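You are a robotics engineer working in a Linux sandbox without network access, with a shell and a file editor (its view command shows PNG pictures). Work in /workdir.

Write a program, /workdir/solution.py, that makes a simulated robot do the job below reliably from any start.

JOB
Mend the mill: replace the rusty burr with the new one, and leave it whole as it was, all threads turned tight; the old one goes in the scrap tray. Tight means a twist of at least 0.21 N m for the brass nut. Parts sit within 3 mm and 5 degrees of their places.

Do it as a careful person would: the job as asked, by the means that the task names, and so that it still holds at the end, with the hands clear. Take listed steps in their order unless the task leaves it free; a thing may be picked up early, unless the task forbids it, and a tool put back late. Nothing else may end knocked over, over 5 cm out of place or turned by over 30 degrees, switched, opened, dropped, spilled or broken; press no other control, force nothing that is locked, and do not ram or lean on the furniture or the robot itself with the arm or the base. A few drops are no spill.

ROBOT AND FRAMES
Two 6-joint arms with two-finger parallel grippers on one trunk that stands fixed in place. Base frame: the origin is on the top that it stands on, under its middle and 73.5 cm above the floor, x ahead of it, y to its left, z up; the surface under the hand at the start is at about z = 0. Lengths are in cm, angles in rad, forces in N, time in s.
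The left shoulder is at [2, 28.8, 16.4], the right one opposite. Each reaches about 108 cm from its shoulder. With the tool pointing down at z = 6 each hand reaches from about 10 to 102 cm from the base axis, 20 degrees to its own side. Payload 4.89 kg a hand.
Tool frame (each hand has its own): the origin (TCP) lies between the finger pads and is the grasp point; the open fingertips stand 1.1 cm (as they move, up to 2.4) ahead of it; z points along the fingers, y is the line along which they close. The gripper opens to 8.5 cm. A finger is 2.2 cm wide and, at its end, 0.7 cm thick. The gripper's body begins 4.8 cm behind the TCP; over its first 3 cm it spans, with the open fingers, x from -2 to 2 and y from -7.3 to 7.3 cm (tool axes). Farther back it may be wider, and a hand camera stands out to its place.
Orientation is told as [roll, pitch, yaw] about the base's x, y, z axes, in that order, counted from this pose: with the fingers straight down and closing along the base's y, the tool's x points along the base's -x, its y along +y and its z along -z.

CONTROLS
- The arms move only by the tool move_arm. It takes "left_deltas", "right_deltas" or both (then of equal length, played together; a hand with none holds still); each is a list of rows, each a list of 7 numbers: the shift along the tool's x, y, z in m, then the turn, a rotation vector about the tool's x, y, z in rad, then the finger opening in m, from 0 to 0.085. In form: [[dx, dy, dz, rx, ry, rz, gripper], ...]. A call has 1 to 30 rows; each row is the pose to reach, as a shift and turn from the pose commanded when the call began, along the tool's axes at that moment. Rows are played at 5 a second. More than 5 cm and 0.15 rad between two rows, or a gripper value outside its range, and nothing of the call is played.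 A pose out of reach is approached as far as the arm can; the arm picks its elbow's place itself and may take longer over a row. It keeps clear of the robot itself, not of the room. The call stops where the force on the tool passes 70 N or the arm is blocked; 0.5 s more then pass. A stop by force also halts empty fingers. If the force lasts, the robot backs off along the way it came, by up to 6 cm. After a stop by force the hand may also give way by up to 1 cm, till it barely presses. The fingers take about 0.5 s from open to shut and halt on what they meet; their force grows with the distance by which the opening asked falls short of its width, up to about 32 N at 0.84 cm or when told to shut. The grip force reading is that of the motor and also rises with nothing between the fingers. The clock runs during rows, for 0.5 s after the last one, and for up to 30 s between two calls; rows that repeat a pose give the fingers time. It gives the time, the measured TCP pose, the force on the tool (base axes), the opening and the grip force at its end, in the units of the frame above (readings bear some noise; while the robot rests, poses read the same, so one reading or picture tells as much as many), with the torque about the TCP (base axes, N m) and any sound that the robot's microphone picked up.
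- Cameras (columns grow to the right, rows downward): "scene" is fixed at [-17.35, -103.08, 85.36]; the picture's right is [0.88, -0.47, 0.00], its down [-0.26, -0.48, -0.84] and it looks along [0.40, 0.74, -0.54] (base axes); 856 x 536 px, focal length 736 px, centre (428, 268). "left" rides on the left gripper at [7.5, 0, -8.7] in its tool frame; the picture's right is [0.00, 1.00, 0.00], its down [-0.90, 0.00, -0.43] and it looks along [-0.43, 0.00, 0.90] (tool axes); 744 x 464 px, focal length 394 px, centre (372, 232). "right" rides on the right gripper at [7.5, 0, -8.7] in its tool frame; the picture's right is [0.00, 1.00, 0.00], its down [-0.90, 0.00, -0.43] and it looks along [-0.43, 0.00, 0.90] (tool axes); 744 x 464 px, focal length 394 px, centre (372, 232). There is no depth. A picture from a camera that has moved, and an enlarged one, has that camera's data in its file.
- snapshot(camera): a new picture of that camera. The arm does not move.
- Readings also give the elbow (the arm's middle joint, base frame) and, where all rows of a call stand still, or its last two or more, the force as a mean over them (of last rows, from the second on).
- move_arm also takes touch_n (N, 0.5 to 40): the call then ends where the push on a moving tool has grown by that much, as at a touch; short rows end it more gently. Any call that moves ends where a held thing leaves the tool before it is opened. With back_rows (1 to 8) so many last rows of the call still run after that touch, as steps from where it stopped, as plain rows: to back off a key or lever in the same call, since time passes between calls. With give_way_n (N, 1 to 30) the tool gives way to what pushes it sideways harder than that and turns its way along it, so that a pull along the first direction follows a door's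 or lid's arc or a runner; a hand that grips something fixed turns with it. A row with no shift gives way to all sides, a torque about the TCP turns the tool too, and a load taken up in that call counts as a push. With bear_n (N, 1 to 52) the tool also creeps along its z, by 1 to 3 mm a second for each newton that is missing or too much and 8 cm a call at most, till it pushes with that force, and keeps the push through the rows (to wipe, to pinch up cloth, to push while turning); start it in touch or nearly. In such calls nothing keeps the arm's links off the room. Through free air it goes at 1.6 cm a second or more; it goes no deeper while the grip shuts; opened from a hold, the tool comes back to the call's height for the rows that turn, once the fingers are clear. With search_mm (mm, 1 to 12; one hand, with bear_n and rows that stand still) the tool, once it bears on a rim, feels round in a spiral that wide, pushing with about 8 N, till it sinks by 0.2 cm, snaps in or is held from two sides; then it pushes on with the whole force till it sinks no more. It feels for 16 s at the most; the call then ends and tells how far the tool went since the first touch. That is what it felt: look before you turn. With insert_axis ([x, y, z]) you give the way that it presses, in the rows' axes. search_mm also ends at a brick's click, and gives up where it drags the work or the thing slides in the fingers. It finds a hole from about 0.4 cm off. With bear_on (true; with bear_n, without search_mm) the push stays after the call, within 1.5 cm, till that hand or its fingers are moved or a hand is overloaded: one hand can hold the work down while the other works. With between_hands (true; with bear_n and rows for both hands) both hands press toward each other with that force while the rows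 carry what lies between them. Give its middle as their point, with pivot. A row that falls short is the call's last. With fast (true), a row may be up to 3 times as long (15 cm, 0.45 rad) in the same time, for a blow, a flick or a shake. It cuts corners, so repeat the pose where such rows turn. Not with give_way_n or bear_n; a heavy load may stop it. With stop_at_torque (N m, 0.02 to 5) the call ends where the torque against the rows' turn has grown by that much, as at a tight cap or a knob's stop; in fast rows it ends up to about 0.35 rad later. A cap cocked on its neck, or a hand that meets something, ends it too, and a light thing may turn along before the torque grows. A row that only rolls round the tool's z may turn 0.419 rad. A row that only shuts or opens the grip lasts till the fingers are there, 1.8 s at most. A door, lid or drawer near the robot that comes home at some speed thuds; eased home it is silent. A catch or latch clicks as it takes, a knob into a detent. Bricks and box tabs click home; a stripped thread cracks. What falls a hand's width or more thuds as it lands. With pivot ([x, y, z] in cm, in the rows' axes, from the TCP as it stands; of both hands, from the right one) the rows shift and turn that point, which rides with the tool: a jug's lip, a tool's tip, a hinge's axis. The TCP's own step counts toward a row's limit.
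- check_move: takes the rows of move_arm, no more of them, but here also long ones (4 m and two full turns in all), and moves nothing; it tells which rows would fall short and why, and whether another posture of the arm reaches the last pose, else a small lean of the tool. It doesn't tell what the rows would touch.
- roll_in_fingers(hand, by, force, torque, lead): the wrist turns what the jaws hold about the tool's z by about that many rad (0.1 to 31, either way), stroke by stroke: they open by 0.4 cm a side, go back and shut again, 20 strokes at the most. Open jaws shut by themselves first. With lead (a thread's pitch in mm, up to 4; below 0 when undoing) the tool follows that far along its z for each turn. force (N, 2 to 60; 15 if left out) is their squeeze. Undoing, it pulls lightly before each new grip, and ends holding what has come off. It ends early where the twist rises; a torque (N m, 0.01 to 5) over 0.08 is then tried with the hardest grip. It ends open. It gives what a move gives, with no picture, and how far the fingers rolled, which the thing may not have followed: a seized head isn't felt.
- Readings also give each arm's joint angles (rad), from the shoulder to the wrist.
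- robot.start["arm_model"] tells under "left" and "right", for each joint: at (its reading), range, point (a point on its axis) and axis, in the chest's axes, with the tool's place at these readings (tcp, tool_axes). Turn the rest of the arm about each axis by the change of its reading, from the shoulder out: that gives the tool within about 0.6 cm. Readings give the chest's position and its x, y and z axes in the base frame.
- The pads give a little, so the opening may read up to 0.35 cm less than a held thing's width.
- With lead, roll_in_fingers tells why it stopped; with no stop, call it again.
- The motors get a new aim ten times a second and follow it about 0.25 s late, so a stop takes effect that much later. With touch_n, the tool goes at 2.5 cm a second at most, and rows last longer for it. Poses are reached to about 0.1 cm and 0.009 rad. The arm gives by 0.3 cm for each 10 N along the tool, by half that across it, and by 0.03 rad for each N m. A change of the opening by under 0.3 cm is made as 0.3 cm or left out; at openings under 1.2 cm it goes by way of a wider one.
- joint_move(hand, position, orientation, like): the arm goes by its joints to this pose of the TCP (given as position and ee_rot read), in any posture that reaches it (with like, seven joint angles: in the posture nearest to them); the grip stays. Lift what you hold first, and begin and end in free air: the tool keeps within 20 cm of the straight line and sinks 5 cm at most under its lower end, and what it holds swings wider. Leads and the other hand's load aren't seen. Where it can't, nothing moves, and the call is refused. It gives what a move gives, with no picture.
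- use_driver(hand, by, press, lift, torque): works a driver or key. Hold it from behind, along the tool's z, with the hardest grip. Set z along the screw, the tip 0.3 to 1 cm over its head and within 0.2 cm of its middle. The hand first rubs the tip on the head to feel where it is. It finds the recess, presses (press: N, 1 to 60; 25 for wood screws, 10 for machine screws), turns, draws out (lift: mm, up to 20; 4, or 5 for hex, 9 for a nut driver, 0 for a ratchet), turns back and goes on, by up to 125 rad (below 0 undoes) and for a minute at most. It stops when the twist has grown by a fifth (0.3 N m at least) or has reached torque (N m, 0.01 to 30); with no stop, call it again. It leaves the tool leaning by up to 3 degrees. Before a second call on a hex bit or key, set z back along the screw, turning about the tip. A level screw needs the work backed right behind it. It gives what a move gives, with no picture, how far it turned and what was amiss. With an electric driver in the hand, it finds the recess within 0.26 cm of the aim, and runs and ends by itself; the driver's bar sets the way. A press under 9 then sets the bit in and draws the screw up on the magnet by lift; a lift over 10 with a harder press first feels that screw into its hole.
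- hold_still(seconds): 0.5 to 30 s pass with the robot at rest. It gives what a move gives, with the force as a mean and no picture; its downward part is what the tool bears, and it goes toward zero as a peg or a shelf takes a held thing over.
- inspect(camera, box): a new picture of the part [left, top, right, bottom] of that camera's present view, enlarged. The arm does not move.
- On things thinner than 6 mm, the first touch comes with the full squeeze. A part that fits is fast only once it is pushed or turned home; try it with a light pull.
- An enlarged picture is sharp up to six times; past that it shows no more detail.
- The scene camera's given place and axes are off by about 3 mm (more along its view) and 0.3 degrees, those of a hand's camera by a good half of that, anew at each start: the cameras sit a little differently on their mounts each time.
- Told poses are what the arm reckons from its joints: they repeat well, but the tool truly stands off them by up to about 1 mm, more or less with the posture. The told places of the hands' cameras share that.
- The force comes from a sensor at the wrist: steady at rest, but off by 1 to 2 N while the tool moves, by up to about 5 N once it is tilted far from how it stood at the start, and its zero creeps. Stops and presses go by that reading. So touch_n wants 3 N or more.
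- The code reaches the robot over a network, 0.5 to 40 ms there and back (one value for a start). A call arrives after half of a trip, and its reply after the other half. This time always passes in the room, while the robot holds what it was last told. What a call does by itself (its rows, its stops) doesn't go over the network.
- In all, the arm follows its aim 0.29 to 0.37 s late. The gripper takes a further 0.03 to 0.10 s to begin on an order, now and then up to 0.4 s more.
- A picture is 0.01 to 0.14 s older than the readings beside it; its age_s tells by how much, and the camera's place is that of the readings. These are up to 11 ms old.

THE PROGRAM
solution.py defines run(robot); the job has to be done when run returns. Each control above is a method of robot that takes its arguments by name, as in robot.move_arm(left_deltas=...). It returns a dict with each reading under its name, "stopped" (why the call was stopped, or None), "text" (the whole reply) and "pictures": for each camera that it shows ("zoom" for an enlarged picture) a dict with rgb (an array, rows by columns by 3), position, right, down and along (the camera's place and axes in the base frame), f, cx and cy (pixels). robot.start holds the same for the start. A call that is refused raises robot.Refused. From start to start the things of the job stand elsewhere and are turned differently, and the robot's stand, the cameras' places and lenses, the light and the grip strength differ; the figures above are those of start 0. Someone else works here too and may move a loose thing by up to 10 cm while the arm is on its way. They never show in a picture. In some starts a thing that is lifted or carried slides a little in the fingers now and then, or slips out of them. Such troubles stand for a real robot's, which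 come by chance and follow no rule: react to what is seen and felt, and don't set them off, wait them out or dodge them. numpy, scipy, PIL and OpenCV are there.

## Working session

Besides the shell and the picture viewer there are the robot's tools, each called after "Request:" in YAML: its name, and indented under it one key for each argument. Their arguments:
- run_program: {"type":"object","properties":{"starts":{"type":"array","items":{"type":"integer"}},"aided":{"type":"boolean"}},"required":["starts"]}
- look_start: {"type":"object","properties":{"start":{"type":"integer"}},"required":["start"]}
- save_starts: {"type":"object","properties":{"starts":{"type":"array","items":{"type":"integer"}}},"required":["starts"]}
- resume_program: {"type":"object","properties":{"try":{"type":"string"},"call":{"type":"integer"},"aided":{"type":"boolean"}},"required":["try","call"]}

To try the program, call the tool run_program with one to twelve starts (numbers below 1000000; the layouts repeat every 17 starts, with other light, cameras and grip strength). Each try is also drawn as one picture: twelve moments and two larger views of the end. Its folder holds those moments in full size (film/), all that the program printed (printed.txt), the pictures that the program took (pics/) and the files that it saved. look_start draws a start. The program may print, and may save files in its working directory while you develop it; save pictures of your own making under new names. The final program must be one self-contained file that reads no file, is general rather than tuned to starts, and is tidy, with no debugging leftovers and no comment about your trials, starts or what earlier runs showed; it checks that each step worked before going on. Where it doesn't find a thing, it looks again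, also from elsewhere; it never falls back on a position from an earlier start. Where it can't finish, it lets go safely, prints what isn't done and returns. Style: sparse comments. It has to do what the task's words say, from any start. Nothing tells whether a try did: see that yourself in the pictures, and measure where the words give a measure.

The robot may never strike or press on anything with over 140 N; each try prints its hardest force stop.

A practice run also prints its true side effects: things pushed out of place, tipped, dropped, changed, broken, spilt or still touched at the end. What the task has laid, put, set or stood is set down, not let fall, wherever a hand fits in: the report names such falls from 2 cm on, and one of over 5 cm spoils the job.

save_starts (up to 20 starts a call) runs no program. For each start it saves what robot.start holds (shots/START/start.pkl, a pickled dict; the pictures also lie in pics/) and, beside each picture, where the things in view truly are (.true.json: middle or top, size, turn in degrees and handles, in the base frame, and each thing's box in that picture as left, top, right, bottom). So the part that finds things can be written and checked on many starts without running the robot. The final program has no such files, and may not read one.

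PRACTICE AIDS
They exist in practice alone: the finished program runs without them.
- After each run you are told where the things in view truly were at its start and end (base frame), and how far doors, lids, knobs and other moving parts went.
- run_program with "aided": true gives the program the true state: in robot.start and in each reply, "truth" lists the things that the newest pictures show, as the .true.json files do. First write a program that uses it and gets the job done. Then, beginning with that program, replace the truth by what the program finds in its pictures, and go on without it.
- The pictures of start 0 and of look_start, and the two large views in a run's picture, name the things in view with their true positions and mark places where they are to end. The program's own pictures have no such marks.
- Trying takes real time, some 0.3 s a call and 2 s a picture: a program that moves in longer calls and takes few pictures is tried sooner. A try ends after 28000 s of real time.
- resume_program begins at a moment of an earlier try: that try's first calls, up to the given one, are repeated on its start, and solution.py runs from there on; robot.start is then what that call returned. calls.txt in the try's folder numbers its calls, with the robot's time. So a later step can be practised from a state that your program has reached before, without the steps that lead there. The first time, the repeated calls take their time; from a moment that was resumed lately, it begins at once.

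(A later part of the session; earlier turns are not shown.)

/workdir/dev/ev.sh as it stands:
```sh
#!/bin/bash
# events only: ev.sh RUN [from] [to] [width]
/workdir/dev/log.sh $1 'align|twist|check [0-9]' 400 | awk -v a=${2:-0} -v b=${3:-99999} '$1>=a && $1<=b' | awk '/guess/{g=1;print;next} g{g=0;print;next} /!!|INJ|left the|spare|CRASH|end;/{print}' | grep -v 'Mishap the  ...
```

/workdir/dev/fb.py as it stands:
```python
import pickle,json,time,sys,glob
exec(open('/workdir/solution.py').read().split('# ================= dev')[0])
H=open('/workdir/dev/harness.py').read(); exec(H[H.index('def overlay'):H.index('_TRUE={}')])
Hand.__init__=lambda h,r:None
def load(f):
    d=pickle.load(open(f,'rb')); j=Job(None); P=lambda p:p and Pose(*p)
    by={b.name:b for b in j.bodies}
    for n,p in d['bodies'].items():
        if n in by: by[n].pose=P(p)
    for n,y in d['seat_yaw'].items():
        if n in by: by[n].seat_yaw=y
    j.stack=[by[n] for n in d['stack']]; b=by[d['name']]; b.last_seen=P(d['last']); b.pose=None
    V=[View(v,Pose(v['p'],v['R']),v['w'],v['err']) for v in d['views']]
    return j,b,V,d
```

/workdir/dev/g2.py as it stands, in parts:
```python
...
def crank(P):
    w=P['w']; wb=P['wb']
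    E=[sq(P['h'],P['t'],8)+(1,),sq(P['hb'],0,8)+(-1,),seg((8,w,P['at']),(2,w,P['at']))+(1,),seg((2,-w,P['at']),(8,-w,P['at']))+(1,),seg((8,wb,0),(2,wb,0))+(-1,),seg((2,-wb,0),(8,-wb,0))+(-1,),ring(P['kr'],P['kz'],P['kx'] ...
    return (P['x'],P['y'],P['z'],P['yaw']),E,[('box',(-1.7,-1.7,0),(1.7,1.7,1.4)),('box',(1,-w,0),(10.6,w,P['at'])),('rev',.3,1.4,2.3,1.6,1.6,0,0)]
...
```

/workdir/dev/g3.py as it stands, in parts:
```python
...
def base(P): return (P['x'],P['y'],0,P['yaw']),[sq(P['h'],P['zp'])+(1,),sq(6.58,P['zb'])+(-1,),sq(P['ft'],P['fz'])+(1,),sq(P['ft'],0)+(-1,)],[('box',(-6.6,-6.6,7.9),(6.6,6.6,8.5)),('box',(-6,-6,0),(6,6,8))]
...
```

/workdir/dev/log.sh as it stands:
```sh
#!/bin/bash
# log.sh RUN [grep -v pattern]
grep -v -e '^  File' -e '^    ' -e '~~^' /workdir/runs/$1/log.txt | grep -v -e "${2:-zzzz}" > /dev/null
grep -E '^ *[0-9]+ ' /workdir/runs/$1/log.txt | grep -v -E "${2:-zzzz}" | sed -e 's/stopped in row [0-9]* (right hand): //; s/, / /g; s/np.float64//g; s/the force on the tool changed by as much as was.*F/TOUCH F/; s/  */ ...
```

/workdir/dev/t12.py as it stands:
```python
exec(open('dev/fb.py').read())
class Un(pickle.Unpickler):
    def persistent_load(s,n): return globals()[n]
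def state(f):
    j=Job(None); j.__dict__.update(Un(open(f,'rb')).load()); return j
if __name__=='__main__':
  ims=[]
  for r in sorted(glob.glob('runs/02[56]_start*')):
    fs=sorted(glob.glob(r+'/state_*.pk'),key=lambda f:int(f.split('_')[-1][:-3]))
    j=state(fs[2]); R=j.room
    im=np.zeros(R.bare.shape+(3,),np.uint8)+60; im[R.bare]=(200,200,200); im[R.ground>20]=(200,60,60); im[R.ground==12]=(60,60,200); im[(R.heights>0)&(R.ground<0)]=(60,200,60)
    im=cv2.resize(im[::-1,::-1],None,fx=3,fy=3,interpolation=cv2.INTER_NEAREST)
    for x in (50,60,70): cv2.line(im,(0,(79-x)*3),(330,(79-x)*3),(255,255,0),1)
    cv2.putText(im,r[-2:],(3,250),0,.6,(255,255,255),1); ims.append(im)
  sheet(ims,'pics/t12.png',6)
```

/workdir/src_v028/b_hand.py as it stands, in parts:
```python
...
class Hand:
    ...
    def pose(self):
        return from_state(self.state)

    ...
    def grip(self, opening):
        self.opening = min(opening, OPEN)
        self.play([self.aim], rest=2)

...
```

Request:
run_program:
  starts: [51,52,53,54,55,56,57,58,59,60,61,62]
  aided: true

```text
start 51: the program ran to its end; ended at 631 s after 384 calls; force stops 0; side effects: none; picture: runs/029_start51/film.png
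truly, at the start (base frame, cm): mill base middle [26.7, 7.1, 10.3], turned -138.0 degrees; new burr middle [41.5, -14.7, 4.9], turned 68.0 degrees; mill hopper middle [26.7, 7.1, 12.2], turned -138.0 degrees; mill crank middle [23.1, 3.9, 18.9], turned -138.0 degrees; spacer middle [26.7, 7.1, 18.8], turned -138.0 degrees; brass nut middle [26.7, 7.1, 20.1], turned -138.0 degrees; rusty burr middle [26.7, 7.1, 13.4], turned -138.0 degrees; mill scrap top [35.6, -28.1, 0.4], turned -105.0 degrees; leaflet middle [61.5, 6.7, 13.3], turned -94.0 degrees; scrap tray middle [35.6, -28.1, 1.4], turned -105.0 degrees
truly, at the end (base frame, cm): mill base middle [26.7, 7.1, 10.3], turned -138.0 degrees; new burr middle [26.7, 7.0, 13.4], turned 41.0 degrees; mill hopper middle [26.7, 7.0, 12.2], turned -138.0 degrees; mill crank middle [23.1, 3.9, 18.9], turned -140.0 degrees; spacer middle [26.8, 7.1, 18.8], turned -137.0 degrees; brass nut middle [26.7, 7.1, 20.1], turned -179.0 degrees; rusty burr middle [35.6, -28.1, 5.3], turned -150.0 degrees

start 52: the program ran to its end; ended at 693 s after 449 calls; force stops 0; side effects: none; picture: runs/029_start52/film.png
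truly, at the start (base frame, cm): mill base middle [40.4, 5.9, 10.3], turned -95.0 degrees; new burr middle [21.9, -7.7, 4.9], turned 157.0 degrees; mill hopper middle [40.4, 5.9, 12.2], turned -95.0 degrees; mill crank middle [39.9, 1.2, 18.9], turned -95.0 degrees; spacer middle [40.4, 5.9, 18.8], turned -95.0 degrees; brass nut middle [40.4, 5.9, 20.1], turned -95.0 degrees; rusty burr middle [40.4, 5.9, 13.4], turned -95.0 degrees; mill scrap top [39.3, -26.7, 0.4], turned -121.0 degrees; scrap tray middle [39.3, -26.7, 1.4], turned -121.0 degrees; leaflet middle [66.2, -0.7, 13.3], turned -85.0 degrees
truly, at the end (base frame, cm): mill base middle [40.4, 5.9, 10.3], turned -95.0 degrees; new burr middle [40.4, 5.9, 13.4], turned 174.0 degrees; mill hopper middle [40.4, 5.9, 12.2], turned -95.0 degrees; mill crank middle [39.8, 1.2, 18.9], turned -97.0 degrees; spacer middle [40.5, 6.0, 18.8], turned -100.0 degrees; brass nut middle [40.4, 5.9, 20.1], turned 87.0 degrees; rusty burr middle [39.1, -27.0, 5.3], turned -77.0 degrees; mill scrap top [39.3, -26.7, 0.4], turned -121.0 degrees; leaflet middle [66.2, -0.7, 13.3], turned -85.0 degrees; scrap tray middle [39.3, -26.7, 1.4], turned -121.0 degrees

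start 53: the program ran to its end; ended at 754 s after 481 calls; force stops 0; side effects: none; picture: runs/029_start53/film.png
truly, at the start (base frame, cm): mill base middle [26.5, 6.7, 10.3], turned -91.0 degrees; new burr middle [44.4, -12.2, 4.9], turned 110.0 degrees; mill hopper middle [26.5, 6.7, 12.2], turned -91.0 degrees; mill crank middle [26.4, 1.9, 18.9], turned -91.0 degrees; spacer middle [26.5, 6.7, 18.8], turned -91.0 degrees; brass nut middle [26.5, 6.7, 20.1], turned -91.0 degrees; rusty burr middle [26.5, 6.7, 13.4], turned -91.0 degrees; mill scrap top [46.6, -33.0, 0.4], turned -105.0 degrees; leaflet middle [68.5, 2.4, 13.3], turned -92.0 degrees; scrap tray middle [46.6, -33.0, 1.4], turned -105.0 degrees
truly, at the end (base frame, cm): mill base middle [26.5, 6.7, 10.3], turned -91.0 degrees; new burr middle [26.5, 6.8, 13.4], turned 89.0 degrees; mill hopper middle [26.5, 6.8, 12.2], turned -91.0 degrees; mill crank middle [26.4, 2.0, 18.9], turned -92.0 degrees; spacer middle [26.6, 6.8, 18.8], turned -96.0 degrees; brass nut middle [26.5, 6.7, 20.1], turned -129.0 degrees; rusty burr middle [46.6, -33.0, 5.3], turned -151.0 degrees; mill scrap top [46.6, -33.0, 0.4], turned -105.0 degrees

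start 54: the program ran to its end; ended at 701 s after 453 calls; force stops 0; side effects: none; picture: runs/029_start54/film.png
truly, at the start (base frame, cm): mill base middle [38.5, 16.4, 10.3], turned -66.0 degrees; new burr middle [23.2, -0.8, 4.9], turned -173.0 degrees; mill hopper middle [38.5, 16.4, 12.2], turned -66.0 degrees; mill crank middle [40.5, 12.0, 18.9], turned -66.0 degrees; spacer middle [38.5, 16.4, 18.8], turned -66.0 degrees; brass nut middle [38.5, 16.4, 20.1], turned -66.0 degrees; rusty burr middle [38.5, 16.4, 13.4], turned -66.0 degrees; mill scrap top [42.6, -13.2, 0.4], turned -89.0 degrees; leaflet middle [65.8, 8.1, 13.3], turned -92.0 degrees; scrap tray middle [42.6, -13.2, 1.4], turned -89.0 degrees
truly, at the end (base frame, cm): mill base middle [38.5, 16.4, 10.3], turned -66.0 degrees; new burr middle [38.6, 16.4, 13.4], turned -157.0 degrees; mill hopper middle [38.6, 16.4, 12.2], turned -66.0 degrees; mill crank middle [40.5, 12.0, 18.9], turned -67.0 degrees; spacer middle [38.6, 16.4, 18.8], turned -118.0 degrees; brass nut middle [38.5, 16.4, 20.1], turned -126.0 degrees; rusty burr middle [42.7, -13.1, 5.3], turned -44.0 degrees; mill scrap top [42.6, -13.2, 0.4], turned -89.0 degrees; leaflet middle [65.8, 8.1, 13.3], turned -92.0 degrees; scrap tray middle [42.6, -13.2, 1.4], turned -89.0 degrees

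start 55: the program ran to its end; ended at 834 s after 472 calls; force stops 0; side effects: none; picture: runs/029_start55/film.png
truly, at the start (base frame, cm): mill base middle [25.6, 11.5, 10.3], turned -79.0 degrees; new burr middle [25.1, -5.5, 4.9], turned 25.0 degrees; mill hopper middle [25.6, 11.5, 12.2], turned -79.0 degrees; mill crank middle [26.5, 6.8, 18.9], turned -79.0 degrees; spacer middle [25.6, 11.5, 18.8], turned -79.0 degrees; brass nut middle [25.6, 11.5, 20.1], turned -79.0 degrees; rusty burr middle [25.6, 11.5, 13.4], turned -79.0 degrees; mill scrap top [25.9, -23.6, 0.4], turned 18.0 degrees; leaflet middle [55.7, -1.5, 13.3], turned -72.0 degrees
truly, at the end (base frame, cm): mill base middle [25.6, 11.5, 10.3], turned -79.0 degrees; new burr middle [25.6, 11.5, 13.4], turned 11.0 degrees; mill hopper middle [52.0, -34.0, 3.7], turned -34.0 degrees; mill crank middle [42.0, -30.0, 2.1], turned -125.0 degrees; spacer middle [34.1, -8.0, 0.5], turned 65.0 degrees; brass nut middle [41.0, -35.0, 1.6], turned 96.0 degrees; rusty burr middle [25.6, -23.6, 5.3], turned -117.0 degrees; mill scrap top [25.9, -23.6, 0.4], turned 18.0 degrees; leaflet middle [55.7, -1.5, 13.3], turned -72.0 degrees
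Not done, as the brass nut cannot be found: the hopper is not fitted; the crank is not fitted; the spacer is not fitted; the brass nut is not fitted; the nut is not tightened on the new burr

start 56: the program ran to its end; ended at 631 s after 370 calls; force stops 0; side effects: none; picture: runs/029_start56/film.png
truly, at the start (base frame, cm): mill base middle [24.8, 7.6, 10.3], turned -143.0 degrees; new burr middle [46.9, 7.2, 4.9], turned 46.0 degrees; mill hopper middle [24.8, 7.6, 12.2], turned -143.0 degrees; mill crank middle [21.0, 4.7, 18.9], turned -143.0 degrees; spacer middle [24.8, 7.6, 18.8], turned -143.0 degrees; brass nut middle [24.8, 7.6, 20.1], turned -143.0 degrees; rusty burr middle [24.8, 7.6, 13.4], turned -143.0 degrees; mill scrap top [36.1, -24.2, 0.4], turned -77.0 degrees; leaflet middle [64.1, 4.8, 13.3], turned -94.0 degrees; scrap tray middle [36.1, -24.2, 1.4], turned -77.0 degrees
truly, at the end (base frame, cm): mill base middle [24.8, 7.6, 10.3], turned -143.0 degrees; new burr middle [24.8, 7.6, 13.4], turned 36.0 degrees; mill hopper middle [24.8, 7.6, 12.2], turned -143.0 degrees; mill crank middle [21.0, 4.8, 18.9], turned -144.0 degrees; spacer middle [24.9, 7.6, 18.8], turned -106.0 degrees; brass nut middle [24.8, 7.6, 20.1], turned 111.0 degrees; rusty burr middle [36.1, -24.2, 5.3], turned -122.0 degrees; mill scrap top [36.1, -24.2, 0.4], turned -77.0 degrees

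start 57: the program ran to its end; ended at 681 s after 414 calls; force stops 0; side effects: none; picture: runs/029_start57/film.png
truly, at the start (base frame, cm): mill base middle [43.6, 1.7, 10.3], turned -125.0 degrees; new burr middle [24.3, -11.9, 4.9], turned -120.0 degrees; mill hopper middle [43.6, 1.7, 12.2], turned -125.0 degrees; mill crank middle [40.8, -2.2, 18.9], turned -125.0 degrees; spacer middle [43.6, 1.7, 18.8], turned -125.0 degrees; brass nut middle [43.6, 1.7, 20.1], turned -125.0 degrees; rusty burr middle [43.6, 1.7, 13.4], turned -125.0 degrees; mill scrap top [45.9, -26.6, 0.4], turned -79.0 degrees; scrap tray middle [45.9, -26.6, 1.4], turned -79.0 degrees; leaflet middle [69.7, 2.4, 13.3], turned -85.0 degrees
truly, at the end (base frame, cm): mill base middle [43.6, 1.7, 10.3], turned -125.0 degrees; new burr middle [43.6, 1.7, 13.4], turned -126.0 degrees; mill hopper middle [43.6, 1.7, 12.2], turned -125.0 degrees; mill crank middle [40.8, -2.1, 18.9], turned -127.0 degrees; spacer middle [43.7, 1.7, 18.8], turned -124.0 degrees; brass nut middle [43.6, 1.7, 20.1], turned -141.0 degrees; rusty burr middle [45.8, -26.2, 5.3], turned -124.0 degrees; mill scrap top [45.9, -26.6, 0.4], turned -79.0 degrees; scrap tray middle [45.9, -26.6, 1.4], turned -79.0 degrees; leaflet middle [69.7, 2.4, 13.3], turned -85.0 degrees

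start 58: the program ran to its end; ended at 779 s after 472 calls; force stops 0; side effects: none; picture: runs/029_start58/film.png
truly, at the start (base frame, cm): mill base middle [26.5, 14.9, 10.3], turned -90.0 degrees; new burr middle [28.3, -8.3, 4.9], turned -170.0 degrees; mill hopper middle [26.5, 14.9, 12.2], turned -90.0 degrees; mill crank middle [26.5, 10.1, 18.9], turned -90.0 degrees; spacer middle [26.5, 14.9, 18.8], turned -90.0 degrees; brass nut middle [26.5, 14.9, 20.1], turned -90.0 degrees; rusty burr middle [26.5, 14.9, 13.4], turned -90.0 degrees; mill scrap top [42.2, -23.0, 0.4], turned -62.0 degrees; leaflet middle [54.6, 16.8, 13.3], turned -84.0 degrees; scrap tray middle [42.2, -23.0, 1.4], turned -62.0 degrees
truly, at the end (base frame, cm): mill base middle [26.5, 14.9, 10.3], turned -90.0 degrees; new burr middle [26.5, 14.9, 13.4], turned -180.0 degrees; mill hopper middle [26.5, 14.9, 12.2], turned -90.0 degrees; mill crank middle [26.4, 10.1, 18.9], turned -91.0 degrees; spacer middle [26.6, 14.9, 18.8], turned -101.0 degrees; brass nut middle [26.5, 14.9, 20.1], turned -153.0 degrees; rusty burr middle [42.2, -23.0, 5.3], turned -107.0 degrees; mill scrap top [42.2, -23.0, 0.4], turned -62.0 degrees; leaflet middle [54.6, 16.8, 13.3], turned -84.0 degrees

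start 59: the program ran to its end; ended at 709 s after 460 calls; force stops 0; side effects: none; picture: runs/029_start59/film.png
truly, at the start (base frame, cm): mill base middle [32.1, 11.9, 10.3], turned -102.0 degrees; new burr middle [20.9, -10.6, 4.9], turned -37.0 degrees; mill hopper middle [32.1, 11.9, 12.2], turned -102.0 degrees; mill crank middle [31.1, 7.2, 18.9], turned -103.0 degrees; spacer middle [32.1, 11.9, 18.8], turned -102.0 degrees; brass nut middle [32.1, 11.9, 20.1], turned -102.0 degrees; rusty burr middle [32.1, 11.9, 13.4], turned -102.0 degrees; mill scrap top [35.3, -12.2, 0.4], turned 70.0 degrees; leaflet middle [61.6, -3.1, 13.3], turned -87.0 degrees; scrap tray middle [35.3, -12.2, 1.4], turned 70.0 degrees
truly, at the end (base frame, cm): mill base middle [32.1, 11.9, 10.3], turned -103.0 degrees; new burr middle [32.1, 11.9, 13.4], turned -12.0 degrees; mill hopper middle [32.1, 11.9, 12.2], turned 78.0 degrees; mill crank middle [31.1, 7.3, 18.9], turned -103.0 degrees; spacer middle [32.2, 11.9, 18.8], turned -113.0 degrees; brass nut middle [32.1, 11.9, 20.1], turned 169.0 degrees; rusty burr middle [35.2, -12.5, 5.3], turned -64.0 degrees; mill scrap top [35.3, -12.2, 0.4], turned 70.0 degrees; scrap tray middle [35.3, -12.2, 1.4], turned 70.0 degrees; leaflet middle [61.6, -3.1, 13.3], turned -87.0 degrees

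start 60: the program ran to its end; ended at 909 s after 521 calls; force stops 0; side effects: none; picture: runs/029_start60/film.png
truly, at the start (base frame, cm): mill base middle [27.2, 0.5, 10.3], turned -93.0 degrees; new burr middle [34.7, -22.8, 4.9], turned -56.0 degrees; mill hopper middle [27.3, 0.5, 12.2], turned -93.0 degrees; mill crank middle [27.0, -4.3, 18.9], turned -93.0 degrees; spacer middle [27.3, 0.5, 18.8], turned -93.0 degrees; brass nut middle [27.3, 0.5, 20.1], turned -93.0 degrees; rusty burr middle [27.3, 0.5, 13.4], turned -93.0 degrees; mill scrap top [50.7, -1.3, 0.4], turned -151.0 degrees; scrap tray middle [50.7, -1.3, 1.4], turned -151.0 degrees; leaflet middle [71.8, 0.5, 13.3], turned -91.0 degrees
truly, at the end (base frame, cm): mill base middle [27.2, 0.5, 10.3], turned -93.0 degrees; new burr middle [27.3, 0.5, 13.4], turned -93.0 degrees; mill hopper middle [27.3, 0.5, 12.2], turned -93.0 degrees; mill crank middle [27.0, -4.2, 18.9], turned -93.0 degrees; spacer middle [27.3, 0.5, 18.8], turned -51.0 degrees; brass nut middle [27.3, 0.5, 20.1], turned 101.0 degrees; rusty burr middle [50.8, -1.3, 5.3], turned -106.0 degrees; mill scrap top [50.7, -1.3, 0.4], turned -151.0 degrees

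start 61: the program ran to its end; ended at 643 s after 407 calls; force stops 0; side effects: none; picture: runs/029_start61/film.png
truly, at the start (base frame, cm): mill base middle [20.5, 11.2, 10.3], turned -149.0 degrees; new burr middle [44.8, 2.0, 4.9], turned 57.0 degrees; mill hopper middle [20.5, 11.2, 12.2], turned -149.0 degrees; mill crank middle [16.4, 8.7, 18.9], turned -149.0 degrees; spacer middle [20.5, 11.2, 18.8], turned -149.0 degrees; brass nut middle [20.5, 11.2, 20.1], turned -149.0 degrees; rusty burr middle [20.5, 11.2, 13.4], turned -149.0 degrees; mill scrap top [37.8, -20.1, 0.4], turned -156.0 degrees; scrap tray middle [37.8, -20.1, 1.4], turned -156.0 degrees; leaflet middle [62.7, 20.0, 13.3], turned -90.0 degrees
truly, at the end (base frame, cm): mill base middle [20.5, 11.2, 10.3], turned -149.0 degrees; new burr middle [20.5, 11.2, 13.4], turned 29.0 degrees; mill hopper middle [20.4, 11.2, 12.2], turned -149.0 degrees; mill crank middle [16.3, 8.9, 18.9], turned -151.0 degrees; spacer middle [20.5, 11.2, 18.8], turned -147.0 degrees; brass nut middle [20.5, 11.2, 20.1], turned 125.0 degrees; rusty burr middle [37.7, -20.1, 5.3], turned 159.0 degrees; mill scrap top [37.8, -20.1, 0.4], turned -156.0 degrees

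start 62: the program ran to its end; ended at 814 s after 505 calls; force stops 0; side effects: none; picture: runs/029_start62/film.png
truly, at the start (base frame, cm): mill base middle [41.9, 12.0, 10.3], turned -133.0 degrees; new burr middle [37.9, -25.9, 4.9], turned 30.0 degrees; mill hopper middle [41.9, 12.0, 12.2], turned -133.0 degrees; mill crank middle [38.6, 8.5, 18.9], turned -133.0 degrees; spacer middle [41.9, 12.0, 18.8], turned -133.0 degrees; brass nut middle [41.9, 12.0, 20.1], turned -133.0 degrees; rusty burr middle [41.9, 12.0, 13.4], turned -133.0 degrees; mill scrap top [44.3, -9.3, 0.4], turned -61.0 degrees; leaflet middle [66.9, 10.8, 13.3], turned -86.0 degrees; scrap tray middle [44.3, -9.3, 1.4], turned -61.0 degrees
truly, at the end (base frame, cm): mill base middle [41.9, 12.1, 10.3], turned -133.0 degrees; new burr middle [41.9, 12.1, 13.4], turned 46.0 degrees; mill hopper middle [41.9, 12.1, 12.2], turned 47.0 degrees; mill crank middle [38.6, 8.6, 18.9], turned -135.0 degrees; spacer middle [42.0, 12.0, 18.8], turned -136.0 degrees; brass nut middle [41.9, 12.0, 20.1], turned -174.0 degrees; rusty burr middle [44.4, -9.2, 5.3], turned -105.0 degrees; mill scrap top [44.3, -9.3, 0.4], turned -61.0 degrees; scrap tray middle [44.3, -9.3, 1.4], turned -61.0 degrees; leaflet middle [66.9, 10.8, 13.3], turned -86.0 degrees
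```

```bash
cd /workdir; for s in 51 52 53 54 55 56 57 58 59 60 61 62; do echo "=== $s"; dev/ev.sh 029_start$s | head -40; done
```

```text
=== 51
 384 end; tight True t=631 real 1198 s cpu 28 s
=== 52
 449 end; tight True t=693 real 1359 s cpu 27 s
=== 53
 256 SLIP [37.2 7.63 17.08] F [-0.1 -0.4 -0.4] w 0.0
 278 guess [37.5 7.6 0.8] t0 -> ok cpu 27
 278 brass nut q0.68 [37.41 7.61 -0.01] y-8.7 t0.0 TRUE [37.4 7.7] y-88.0 t0 z0.0 #52
 283 !! approach the brass nut is not where it was
 305 guess [37.6 7.5 0.8] t0 -> ok cpu 30
 305 brass nut q0.67 [37.42 7.64 -0.01] y36.3 t0.0 TRUE [37.4 7.7] y-88.0 t0 z0.0 #54
 312 !! approach the brass nut is not where it was
 334 guess [37.5 7.6 0.8] t0 -> ok cpu 33
 334 brass nut q0.73 [37.43 7.62 -0.01] y13.9 t0.0 TRUE [37.4 7.7] y-88.0 t0 z0.0 #56
 481 end; tight True t=754 real 1402 s cpu 35 s
=== 54
 453 end; tight True t=700 real 1443 s cpu 28 s
=== 55
 258 SLIP [35.84 -6.3 18.41] F [0.3 -0.6 -1.5] w 0.0
 280 guess [31.6 -7.1 0.8] t0 -> ok cpu 32
 280 brass nut q0.71 [31.40 -7.30 0.78] y144.3 t179.9 TRUE [31.4 -7.3] y107.0 t180 z0.0 #52
 281 spare grip [0.00 0.26 -1.08] w 3.08 tilt in part 149 world 31 rest 31.7
 290 SLIP [32.51 -9.35 5.74] F [0.0 -0.6 -0.2] w 0.0
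 312 guess [32.5 -8.6 0.8] t0 -> ok cpu 36
 312 brass nut q0.73 [32.37 -8.77 0.79] y86.4 t180.0 TRUE [32.4 -8.8] y114.0 t180 z0.0 #55
 313 spare grip [-0.07 0.25 -1.08] w 3.08 tilt in part 149 world 31 rest 30.7
 328 !! set_down the brass nut is not where it was
 332 !! recover the arm was blocked (hand on something outside) measured one
 355 guess [40.1 -34.1 0.8] t0 -> no cpu 43
 355 brass nut q0.43 [40.39 -34.48 0.49] y-36.1 t35.9 TRUE [40.1 -34.3] y85.0 t90 z-0.5 #59
 370 guess [39.9 -33.7 0.8] t0 -> no cpu 55
 370 brass nut q0.37 [40.26 -34.37 0.54] y21.8 t30.2 TRUE [40.1 -34.3] y85.0 t90 z-0.5 #60
 386 guess [40.1 -33.9 0.8] t0 -> no cpu 66
 386 brass nut q0.73 [40.09 -34.28 1.48] y77.9 t89.2 TRUE [40.1 -34.3] y85.0 t90 z-0.5 #61
 458 guess [41.6 -35.2 1.5] t90 -> no cpu 88
 458 brass nut q0.81 [41.05 -35.01 1.49] y-64.0 t74.5 TRUE [41.0 -35.0] y96.0 t74 z-0.6 #77
 470 !! find Unfinished the brass nut cannot be found
 472 end; tight False t=834 real 1305 s cpu 105 s
=== 56
 370 end; tight True t=631 real 1165 s cpu 29 s
=== 57
 146 SLIP [43.62 1.65 23.77] F [0.0 0.8 0.0] w 0.0
 168 guess [43.6 1.6 13.4] t0 -> ok cpu 28
 168 rusty burr q0.78 [43.61 1.51 8.43] y-36.0 t0.1 TRUE [43.6 1.7] y-126.0 t0 z8.5 #22
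 414 end; tight True t=681 real 1307 s cpu 33 s
=== 58
 87 SLIP [30.28 9.73 26.66] F [-0.6 0.2 -0.8] w 0.0
 115 guess [26.1 11.7 14.6] t100 -> no cpu 41
 115 brass nut q0.49 [27.64 13.42 13.38] y166.8 t74.2 TRUE [28.2 13.2] y-131.0 t90 z12.0 #3
 130 guess [48.0 14.0 1.5] t90 -> no cpu 53
 130 brass nut q0.50 [47.60 13.02 3.68] y143.5 t82.2 TRUE [28.2 13.2] y-131.0 t90 z12.0 #4
 200 guess [43.6 -8.9 0.8] t0 -> ok cpu 60
 200 brass nut q0.50 [43.73 -9.20 -0.06] y-18.0 t10.3 TRUE [43.8 -9.0] y128.0 t0 z0.0 #20
 312 spare grip [-0.23 -0.84 2.63] w 3.08 tilt in part 15 world 8 rest 0.20
 314 !! check_resting the brass nut is not where it was
 336 guess [43.9 -8.9 0.9] t180 -> ok cpu 72
 336 brass nut q0.75 [43.76 -8.87 -0.00] y161.9 t0.0 TRUE [43.8 -9.0] y128.0 t0 z0.0 #52
 472 end; tight True t=779 real 1455 s cpu 74 s
=== 59
 460 end; tight True t=709 real 1380 s cpu 30 s
=== 60
 154 SLIP [27.3 0.48 30.41] F [-0.4 -0.2 0.0] w 0.0
 175 guess [27.3 0.5 13.4] t0 -> ok cpu 26
 175 rusty burr q0.82 [27.30 0.50 8.50] y-15.3 t0.1 TRUE [27.3 0.5] y-104.0 t0 z8.5 #22
 205 SLIP [30.82 -10.55 20.62] F [-0.5 0.5 0.1] w 0.0
 227 guess [40.2 -14.5 2.5] t100 -> ok cpu 35
 227 new burr q0.78 [40.37 -14.88 2.64] y-110.5 t94.1 TRUE [40.3 -14.8] y-111.0 t94 z-1.4 #30
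 228 spare grip [0.37 -1.37 4.89] w 2.98 tilt in part 60 world 34 rest 3.24
 295 SLIP [50.03 20.64 5.64] F [-0.5 -0.3 0.0] w 0.0
 317 guess [50.9 21.3 2.0] t0 -> ok cpu 45
 317 crank q0.92 [50.52 26.22 -0.01] y-86.1 t0.0 TRUE [50.8 21.5] y-86.0 t0 z0.0 #48
 337 !! check_mill the mill is not where it was
 358 guess [27.5 0.4 10.3] t0 -> ok cpu 48
 358 mill q0.84 [27.35 0.47 0.00] y87.0 t0.0 TRUE [27.2 0.5] y-93.0 t0 z0.0 #54
 521 end; tight True t=909 real 1605 s cpu 52 s
=== 61
 407 end; tight True t=643 real 1217 s cpu 27 s
=== 62
 263 SLIP [25.84 6.01 15.79] F [1.1 -0.4 0.1] w 0.0
 285 guess [25.5 6.5 0.8] t0 -> ok cpu 26
 285 brass nut q0.76 [25.58 6.43 0.01] y60.2 t0.0 TRUE [25.5 6.5] y-18.0 t0 z0.0 #52
 295 SLIP ['heard: thud'] [28.69 7.54 25.45] F [-0.1 -0.1 -0.2] w 0.0
 317 guess [16.0 2.9 0.8] t0 -> ok cpu 29
 317 brass nut q0.76 [16.12 2.87 0.85] y-154.8 t179.8 TRUE [16.0 2.9] y-127.0 t180 z0.0 #55
 318 spare grip [0.25 0.07 -1.08] w 3.08 tilt in part 149 world 31 rest 30.7
 336 !! set_down the brass nut is not where it was
 358 guess [21.0 2.6 0.8] t0 -> ok cpu 33
 358 brass nut q0.78 [21.10 2.56 0.00] y-13.2 t0.0 TRUE [21.0 2.6] y66.0 t0 z0.0 #59
 505 end; tight True t=814 real 1478 s cpu 36 s
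```

```bash
cd /workdir; for s in 53 55 62; do echo "=== $s"; dev/log.sh 029_start$s zzz 150 | awk '$1>=244 && $1<=345'; done
```

```text
=== 53
 245 mill q0.80 [26.49 6.67 0.01] y89.0 t0.0 TRUE [26.5 6.7] y-91.0 t0 z0.0 #48
 246 spacer q0.70 [26.53 6.65 18.35] y-92.6 t0.0 TRUE [26.5 6.7] y-95.0 t5 z18.3 #49
 246 == mount brass nut t=390 
 246 == take brass nut t=390 
 249 brass nut q0.77 [42.05 7.98 -0.00] y-140.8 t0.0 TRUE [42.1 8.0] y-130.0 t0 z0.0 #50
 250 align miss mm [-0.7 0.2 0.2] mrad [-4 -5 -1]
 252 grip w 3.16 F [-0.1 -0.2 0.3]
 254 brass nut q0.74 [42.09 8.00 2.95] y-140.7 t0.4 grasp [-0.04 0.01 -2.56] rpy[0.2 0.6 45.1] TRUE [42.1 8.1] y-130.0 t0 z3.0 #51
 256 stop: the held thing left the tool; the commanded pose is now the [37.2 7.63 17.08] F [-0.1 -0.4 -0.4] w 0.0
 256 !! travel Mishap the held thing left the tool; the commanded pose is now the measured one
 256 == recover t=404 
 260 == find brass nut t=411 
 278 guess [37.5 7.6 0.8] t0 -> ok cpu 27
 278 brass nut q0.68 [37.41 7.61 -0.01] y-8.7 t0.0 TRUE [37.4 7.7] y-88.0 t0 z0.0 #52
 278 == mount brass nut t=433 try 2
 278 == take brass nut t=433 try 2
 281 brass nut q0.78 [37.41 7.63 -0.01] y-8.7 t0.0 TRUE [37.4 7.7] y-88.0 t0 z0.0 #53
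 282 align miss mm [0.7 0.3 -0.3] mrad [3 -9 -1]
 283 stop: TOUCH; the [37.52 7.73 5.0] F [1.1 0.1 -1.1] w 5.04
 283 !! approach Mishap the brass nut is not where it was
 283 == recover t=439 try 2
 287 == find brass nut t=447 try 2
 305 guess [37.6 7.5 0.8] t0 -> ok cpu 30
 305 brass nut q0.67 [37.42 7.64 -0.01] y36.3 t0.0 TRUE [37.4 7.7] y-88.0 t0 z0.0 #54
 305 == mount brass nut t=468 try 3
 305 == take brass nut t=468 try 3
 308 brass nut q0.76 [37.44 7.63 -0.01] y36.3 t0.0 TRUE [37.4 7.7] y-88.0 t0 z0.0 #55
 311 align miss mm [0.7 -0.0 0.4] mrad [2 -4 -2]
 312 stop: TOUCH; the [37.47 7.63 5.09] F [2.5 0.4 0.0] w 5.04
 312 !! approach Mishap the brass nut is not where it was
 312 == recover t=476 try 3
 316 == find brass nut t=485 try 3
 334 guess [37.5 7.6 0.8] t0 -> ok cpu 33
 334 brass nut q0.73 [37.43 7.62 -0.01] y13.9 t0.0 TRUE [37.4 7.7] y-88.0 t0 z0.0 #56
 334 == mount brass nut t=506 try 4
 334 == take brass nut t=506 try 4
 337 brass nut q0.76 [37.41 7.62 -0.01] y13.9 t0.0 TRUE [37.4 7.7] y-88.0 t0 z0.0 #57
 338 align miss mm [0.2 0.2 -0.2] mrad [-1 2 -2]
 340 grip w 3.08 F [-0.4 -0.3 0.6]
 342 brass nut q0.74 [37.40 7.56 3.00] y13.4 t0.1 grasp [0.05 0.02 -2.51] rpy[-0.1 -0.1 179.5] TRUE [37.5 7.7] y-88.0 t0 z3.0 #58
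 345 mill q0.68 [26.50 6.67 0.01] y88.9 t0.0 TRUE [26.5 6.7] y-91.0 t0 z0.0 #59
=== 55
 244 stop: TOUCH; the [25.57 11.57 21.08] F [-0.3 -0.5 -0.2] w 2.88
 247 mill q0.85 [25.58 11.49 0.01] y100.1 t0.0 TRUE [25.6 11.5] y-79.0 t0 z0.0 #48
 248 spacer q0.71 [25.57 11.49 18.35] y-85.1 t0.0 TRUE [25.6 11.5] y18.0 t5 z18.3 #49
 248 == mount brass nut t=422 
 248 == take brass nut t=422 
 251 brass nut q0.77 [37.99 -9.98 -0.00] y79.3 t0.0 TRUE [38.0 -10.0] y46.0 t0 z0.0 #50
 252 align miss mm [-0.4 -0.3 0.0] mrad [-3 -2 4]
 254 grip w 3.12 F [-0.9 -0.1 0. ]
 256 brass nut q0.74 [37.98 -10.02 2.96] y79.1 t0.5 grasp [0.05 -0.01 -2.54] rpy[-0.1 0.4 44.7] TRUE [37.9 -10.0] y45.0 t0 z3.0 #51
 258 stop: the held thing left the tool; the commanded pose is now the [35.84 -6.3 18.41] F [0.3 -0.6 -1.5] w 0.0
 258 !! travel Mishap the held thing left the tool; the commanded pose is now the measured one
 258 == recover t=436 
 262 == find brass nut t=443 
 280 guess [31.6 -7.1 0.8] t0 -> ok cpu 32
 280 brass nut q0.71 [31.40 -7.30 0.78] y144.3 t179.9 TRUE [31.4 -7.3] y107.0 t180 z0.0 #52
 280 == mount brass nut t=467 try 2
 280 == take brass nut t=467 try 2
 281 spare grip [0.00 0.26 -1.08] w 3.08 tilt in part 149 world 31 rest ((31.792470031374997) array([6.123234e-17 1.000000e+00 6.123234e-17]))
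 283 brass nut q0.68 [31.35 -7.19 0.78] y144.4 t179.9 TRUE [31.4 -7.3] y107.0 t180 z0.0 #53
 284 align miss mm [0.1 -0.6 0.3] mrad [-3 -1 4]
 286 grip w 3.16 F [-0.8 -0.7 0.5]
 288 brass nut q0.60 [31.34 -7.23 4.13] y21.5 t158.3 grasp [1.57 -0.10 -1.93] rpy[127.7 -5.8 -98.5] TRUE [32.4 -8.8] y114.0 t180 z0.0 #54
 288 == lay_aside brass nut t=482 try 2
 290 stop: the held thing left the tool; the commanded pose is now the [32.51 -9.35 5.74] F [0.0 -0.6 -0.2] w 0.0
 290 !! travel Mishap the held thing left the tool; the commanded pose is now the measured one
 290 == recover t=483 try 2
 294 == find brass nut t=491 try 2
 312 guess [32.5 -8.6 0.8] t0 -> ok cpu 36
 312 brass nut q0.73 [32.37 -8.77 0.79] y86.4 t180.0 TRUE [32.4 -8.8] y114.0 t180 z0.0 #55
 312 == mount brass nut t=514 try 3
 312 == take brass nut t=514 try 3
 313 spare grip [-0.07 0.25 -1.08] w 3.08 tilt in part 149 world 31 rest ((30.75231947517214) array([-2.58819045e-01 9.65925826e-01 6.12323400e-17]))
 315 brass nut q0.68 [32.29 -8.64 0.79] y85.8 t180.0 TRUE [32.4 -8.8] y114.0 t180 z0.0 #56
 316 align miss mm [-0.2 -0.4 -0.1] mrad [-4 1 2]
 318 grip w 3.04 F [-0.2 -0.5 1.1]
 320 brass nut q0.69 [32.91 -10.37 3.82] y67.2 t179.7 grasp [-0.32 -0.01 -1.00] rpy[149.7 7.3 -77.8] TRUE [33.0 -10.4] y113.0 t180 z3.0 #57
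 320 == lay_aside brass nut t=528 try 3
 324 brass nut q0.68 [39.97 -34.05 3.47] y-110.6 t93.4 grasp [-0.35 -0.00 -1.05] rpy[152.7 5.5 -79.2] TRUE [40.0 -34.0] y20.0 t93 z1.8 #58
 326 stop: TOUCH; the [41.96 -34.25 2.21] F [0.5 1.1 -0.1] w 3.04
 328 !! set_down Mishap the brass nut is not where it was
 328 == recover t=543 try 3
 331 stop: the arm was blocked (hand on something outside); the comman [52.14 -36.22 8.63] F [1.2 0.5 -1.1] w 5.56
 332 stop: the arm was blocked (hand on something outside); the comman [51.53 -36.18 18.45] F [1.5 0.9 -1.6] w 5.56
 332 !! recover Mishap the arm was blocked (hand on something outside); the commanded pose is now the measured one
 332 == recover t=552 try 3
 335 stop: the arm was blocked (hand on something outside); the comman [50.29 -36.23 18.21] F [0.9 1.4 -1.3] w 6.76
 336 == find brass nut t=559 try 3
=== 62
 245 mill q0.89 [42.00 12.04 0.01] y-133.4 t0.0 TRUE [41.9 12.1] y-133.0 t0 z0.0 #46
 246 spacer q0.82 [41.98 12.11 23.64] y-133.6 t0.2 grasp [0.03 0.01 -2.50] rpy[0.3 -0.1 -179.8] TRUE [41.9 12.1] y-136.0 t0 z23.6 #47
 248 align miss mm [-0.1 -0.1 -0.4] mrad [-4 4 2]
 249 stop: TOUCH; the [41.96 11.97 20.86] F [-1.0 0.0 1.9] w 2.76
 252 mill q0.88 [41.99 12.02 0.01] y-133.4 t0.0 TRUE [41.9 12.1] y-133.0 t0 z0.0 #48
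 253 spacer q0.73 [41.98 12.01 18.35] y-130.6 t0.0 TRUE [41.9 12.0] y-135.0 t5 z18.3 #49
 253 == mount brass nut t=410 
 253 == take brass nut t=410 
 256 brass nut q0.76 [25.92 6.03 -0.00] y-163.5 t0.0 TRUE [25.9 6.0] y-17.0 t0 z0.0 #50
 257 align miss mm [0.5 0.6 0.3] mrad [-4 -1 3]
 259 grip w 3.04 F [-0.7 -0.6 1. ]
 261 brass nut q0.71 [25.92 6.07 3.00] y-164.3 t0.7 grasp [0.00 0.03 -2.48] rpy[-0.7 0.2 179.1] TRUE [25.8 6.0] y-18.0 t1 z3.0 #51
 263 stop: the held thing left the tool; the commanded pose is now the [25.84 6.01 15.79] F [1.1 -0.4 0.1] w 0.0
 263 !! travel Mishap the held thing left the tool; the commanded pose is now the measured one
 263 == recover t=422 
 267 == find brass nut t=430 
 285 guess [25.5 6.5 0.8] t0 -> ok cpu 26
 285 brass nut q0.76 [25.58 6.43 0.01] y60.2 t0.0 TRUE [25.5 6.5] y-18.0 t0 z0.0 #52
 285 == mount brass nut t=453 try 2
 285 == take brass nut t=453 try 2
 288 brass nut q0.79 [25.58 6.46 0.01] y60.3 t0.0 TRUE [25.5 6.5] y-18.0 t0 z0.0 #53
 289 align miss mm [-0.1 -0.4 0.2] mrad [-5 4 -2]
 291 grip w 3.0 F [-1.1 0.1 0.7]
 293 brass nut q0.74 [25.59 6.47 2.99] y57.6 t0.1 grasp [0.04 0.02 -2.55] rpy[0.1 -0.3 42.4] TRUE [25.5 6.4] y-21.0 t0 z3.0 #54
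 295 stop: the held thing left the tool; the commanded pose is now th ['heard: thud'] [28.69 7.54 25.45] F [-0.1 -0.1 -0.2] w 0.0
 295 !! travel Mishap the held thing left the tool; the commanded pose is now the measured one
 295 == recover t=467 try 2
 299 == find brass nut t=474 try 2
 317 guess [16.0 2.9 0.8] t0 -> ok cpu 29
 317 brass nut q0.76 [16.12 2.87 0.85] y-154.8 t179.8 TRUE [16.0 2.9] y-127.0 t180 z0.0 #55
 317 == mount brass nut t=499 try 3
 317 == take brass nut t=499 try 3
 318 spare grip [0.25 0.07 -1.08] w 3.08 tilt in part 149 world 31 rest ((30.75231947517215) array([9.65925826e-01 2.58819045e-01 6.12323400e-17]))
 321 brass nut q0.67 [16.09 2.85 0.85] y-154.9 t179.8 TRUE [16.0 2.9] y-127.0 t180 z0.0 #56
 322 align miss mm [-0.3 0.4 0.3] mrad [4 2 -4]
 324 grip w 3.0 F [-0.4 0.6 0.6]
 326 brass nut q0.69 [17.74 2.21 3.81] y147.6 t179.7 grasp [-0.35 0.02 -1.09] rpy[170.7 -29.8 -161.8] TRUE [17.7 2.3] y-127.0 t180 z3.0 #57
 326 == lay_aside brass nut t=518 try 2
 327 check 5 : row 4 (row 4: the arm would meet the other arm; short by 3.9 cm and 0.0 rad; another posture of the arm reaches the last pose)
 328 check 5 : row 4 5 (row 4: the arm would meet the other arm; short by 8.3 cm and 0.035 rad; another posture of the arm reaches the last pose)
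 332 brass nut q0.69 [20.01 3.95 3.52] y-77.4 t90.1 grasp [-0.34 0.02 -1.10] rpy[170.7 -29.7 -161.7] TRUE [19.9 3.9] y28.0 t90 z1.6 #58
 334 stop: TOUCH; the [20.88 2.3 2.19] F [-3.5 1.5 2.0] w 3.0
 336 !! set_down Mishap the brass nut is not where it was
 336 == recover t=535 try 2
 340 == find brass nut t=544 try 3
```

```bash
cd /workdir; sed -n '281,286p;310,314p;337,340p' runs/029_start53/calls.txt | cut -c1-200; ls runs/029_start53/pics | sed -n '150,175p' | tr '\n' ' '; cat > /tmp/t.py <<'E'
__name__='x'
exec(open('dev/t12.py').read())
for n in (287,316):
    j=state('runs/029_start53/state_%d.pk'%n); print(j.hand.aim.round(2), j.grip.pose.yaw, j.nut.last_seen.yaw,j.base.pose.p, j.crank.pose.yaw)
E
python3 /tmp/t.py; grep -n "hand_bulk" -A3 dev/*.py | head -5; ls dev
```

```text
281 436.1 s inspect
282 437.4 s move_arm
283 438.7 s move_arm
284 440.2 s hold_still
285 441.7 s move_arm
286 444.8 s move_arm
310 473.7 s move_arm
311 474.8 s move_arm
312 476.1 s move_arm
313 477.6 s hold_still
314 479.6 s move_arm
337 509.3 s inspect
338 510.7 s move_arm
339 513.3 s move_arm
340 514.8 s move_arm
345_zoom.png 348_zoom.json 348_zoom.png 360_right.json 360_right.png 363_right.json 363_right.png 366_right.json 366_right.png 369_zoom.json 369_zoom.png 372_zoom.json 372_zoom.png 375_zoom.json 375_zoom.png 379_zoom.json 379_zoom.png 384_zoom.json 384_zoom.png 387_zoom.json 387_zoom.png 388_zoom.json 388_zoom.png 397_zoom.json 397_zoom.png 398_zoom.json [37.44  7.65 28.02  0.   -0.    2.99] 3.141592653589793 -0.1514757954758159 [2.64935384e+01 6.66728211e+00 5.12751740e-03] -1.5914220178537157
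[37.38  7.6  27.98 -0.    0.    2.99] 2.356194490192345 0.6343589303348699 [2.64935384e+01 6.66728211e+00 5.12751740e-03] -1.5914220178537157
P.pkl
P2.pkl
base.py
build.sh
draw.py
e1.py
e2.py
e3.py
e4.py
e5.py
e6.py
e7.py
ed.py
ev.sh
fb.py
g1.py
g2.py
g3.py
geo.pkl
geo_fit.py
harness.py
log.sh
mont.py
opts.pkl
pr.sh
probe.py
rows.pkl
s1.py
s2.py
show.py
t1.py
t10.py
t11.py
t12.py
t13.py
t14.py
t15.py
t2.py
t3.py
t4.py
t5.py
t6.py
t7.py
t8.py
t9.py
tiles.py
truth.py
x.py
x_common.py
```

```bash
cd /workdir; ls runs/029_start53/film; python3 - <<'E'
import cv2,json,numpy as np
for n in (281,308,337):
    d=json.load(open('/workdir/runs/029_start53/pics/%03d_zoom.json'%n)); print(n,np.round(d['position'],1),np.round(d['right'],2))
im=cv2.imread('/workdir/start0/pics/000_scene.png'); print(im.shape)
cv2.imwrite('/tmp/a.png',cv2.resize(im,None,fx=2,fy=2,interpolation=cv2.INTER_CUBIC))
E
```

```text
00_0s.png
01_40s.png
02_76s.png
03_102s.png
04_128s.png
05_178s.png
06_227s.png
07_327s.png
08_410s.png
09_509s.png
10_713s.png
11_754s.pngTraceback (most recent call last):
  File "<stdin>", line 3, in <module>
FileNotFoundError: [Errno 2] No such file or directory: '/workdir/runs/029_start53/pics/281_zoom.json'
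```

View /tmp/a.png

```text
The path /tmp/a.png does not exist. Please provide a valid path.
```

```bash
cd /workdir; python3 - <<'E'
import cv2,json,numpy as np,glob
for f in sorted(glob.glob('/workdir/runs/029_start53/pics/*_zoom.json')):
    n=int(f.split('/')[-1][:3])
    if 275<n<345:
        d=json.load(open(f)); print(n,np.round(d['position'],1),np.round(d['right'],2),end='; ')
a=cv2.imread('/workdir/runs/029_start53/film/09_509s.png'); b=cv2.imread('/workdir/start0/pics/000_scene.png'); print(a.shape,b.shape)
cv2.imwrite('/tmp/a.png',np.vstack([cv2.resize(im,(1284,804),interpolation=cv2.INTER_CUBIC) for im in (a,b)]))
E
```

```text
282 [21.1  1.3 36.3] [-0.69  0.72  0.01]; 283 [21.1  1.3 36.3] [-0.69  0.72  0.01]; 286 [49.5  7.3 17.8] [-0.1  -0.99  0.  ]; 291 [49.6  7.2 14.2] [-0.1  -0.99 -0.  ]; 310 [33.3 19.4 29.3] [ 0.94  0.34 -0.01]; 313 [28.6 -1.2 33.2] [-0.7   0.72  0.  ]; 317 [49.2  3.1 22.4] [-0.36 -0.93  0.  ]; 320 [44.8  6.5 17.8] [-0.15 -0.99  0.  ]; 339 [33.3 19.3 29.3] [0.94 0.34 0.  ]; 342 [28.7 -1.3 33.4] [-0.7   0.71  0.  ]; (400, 640, 3) (536, 856, 3)
```

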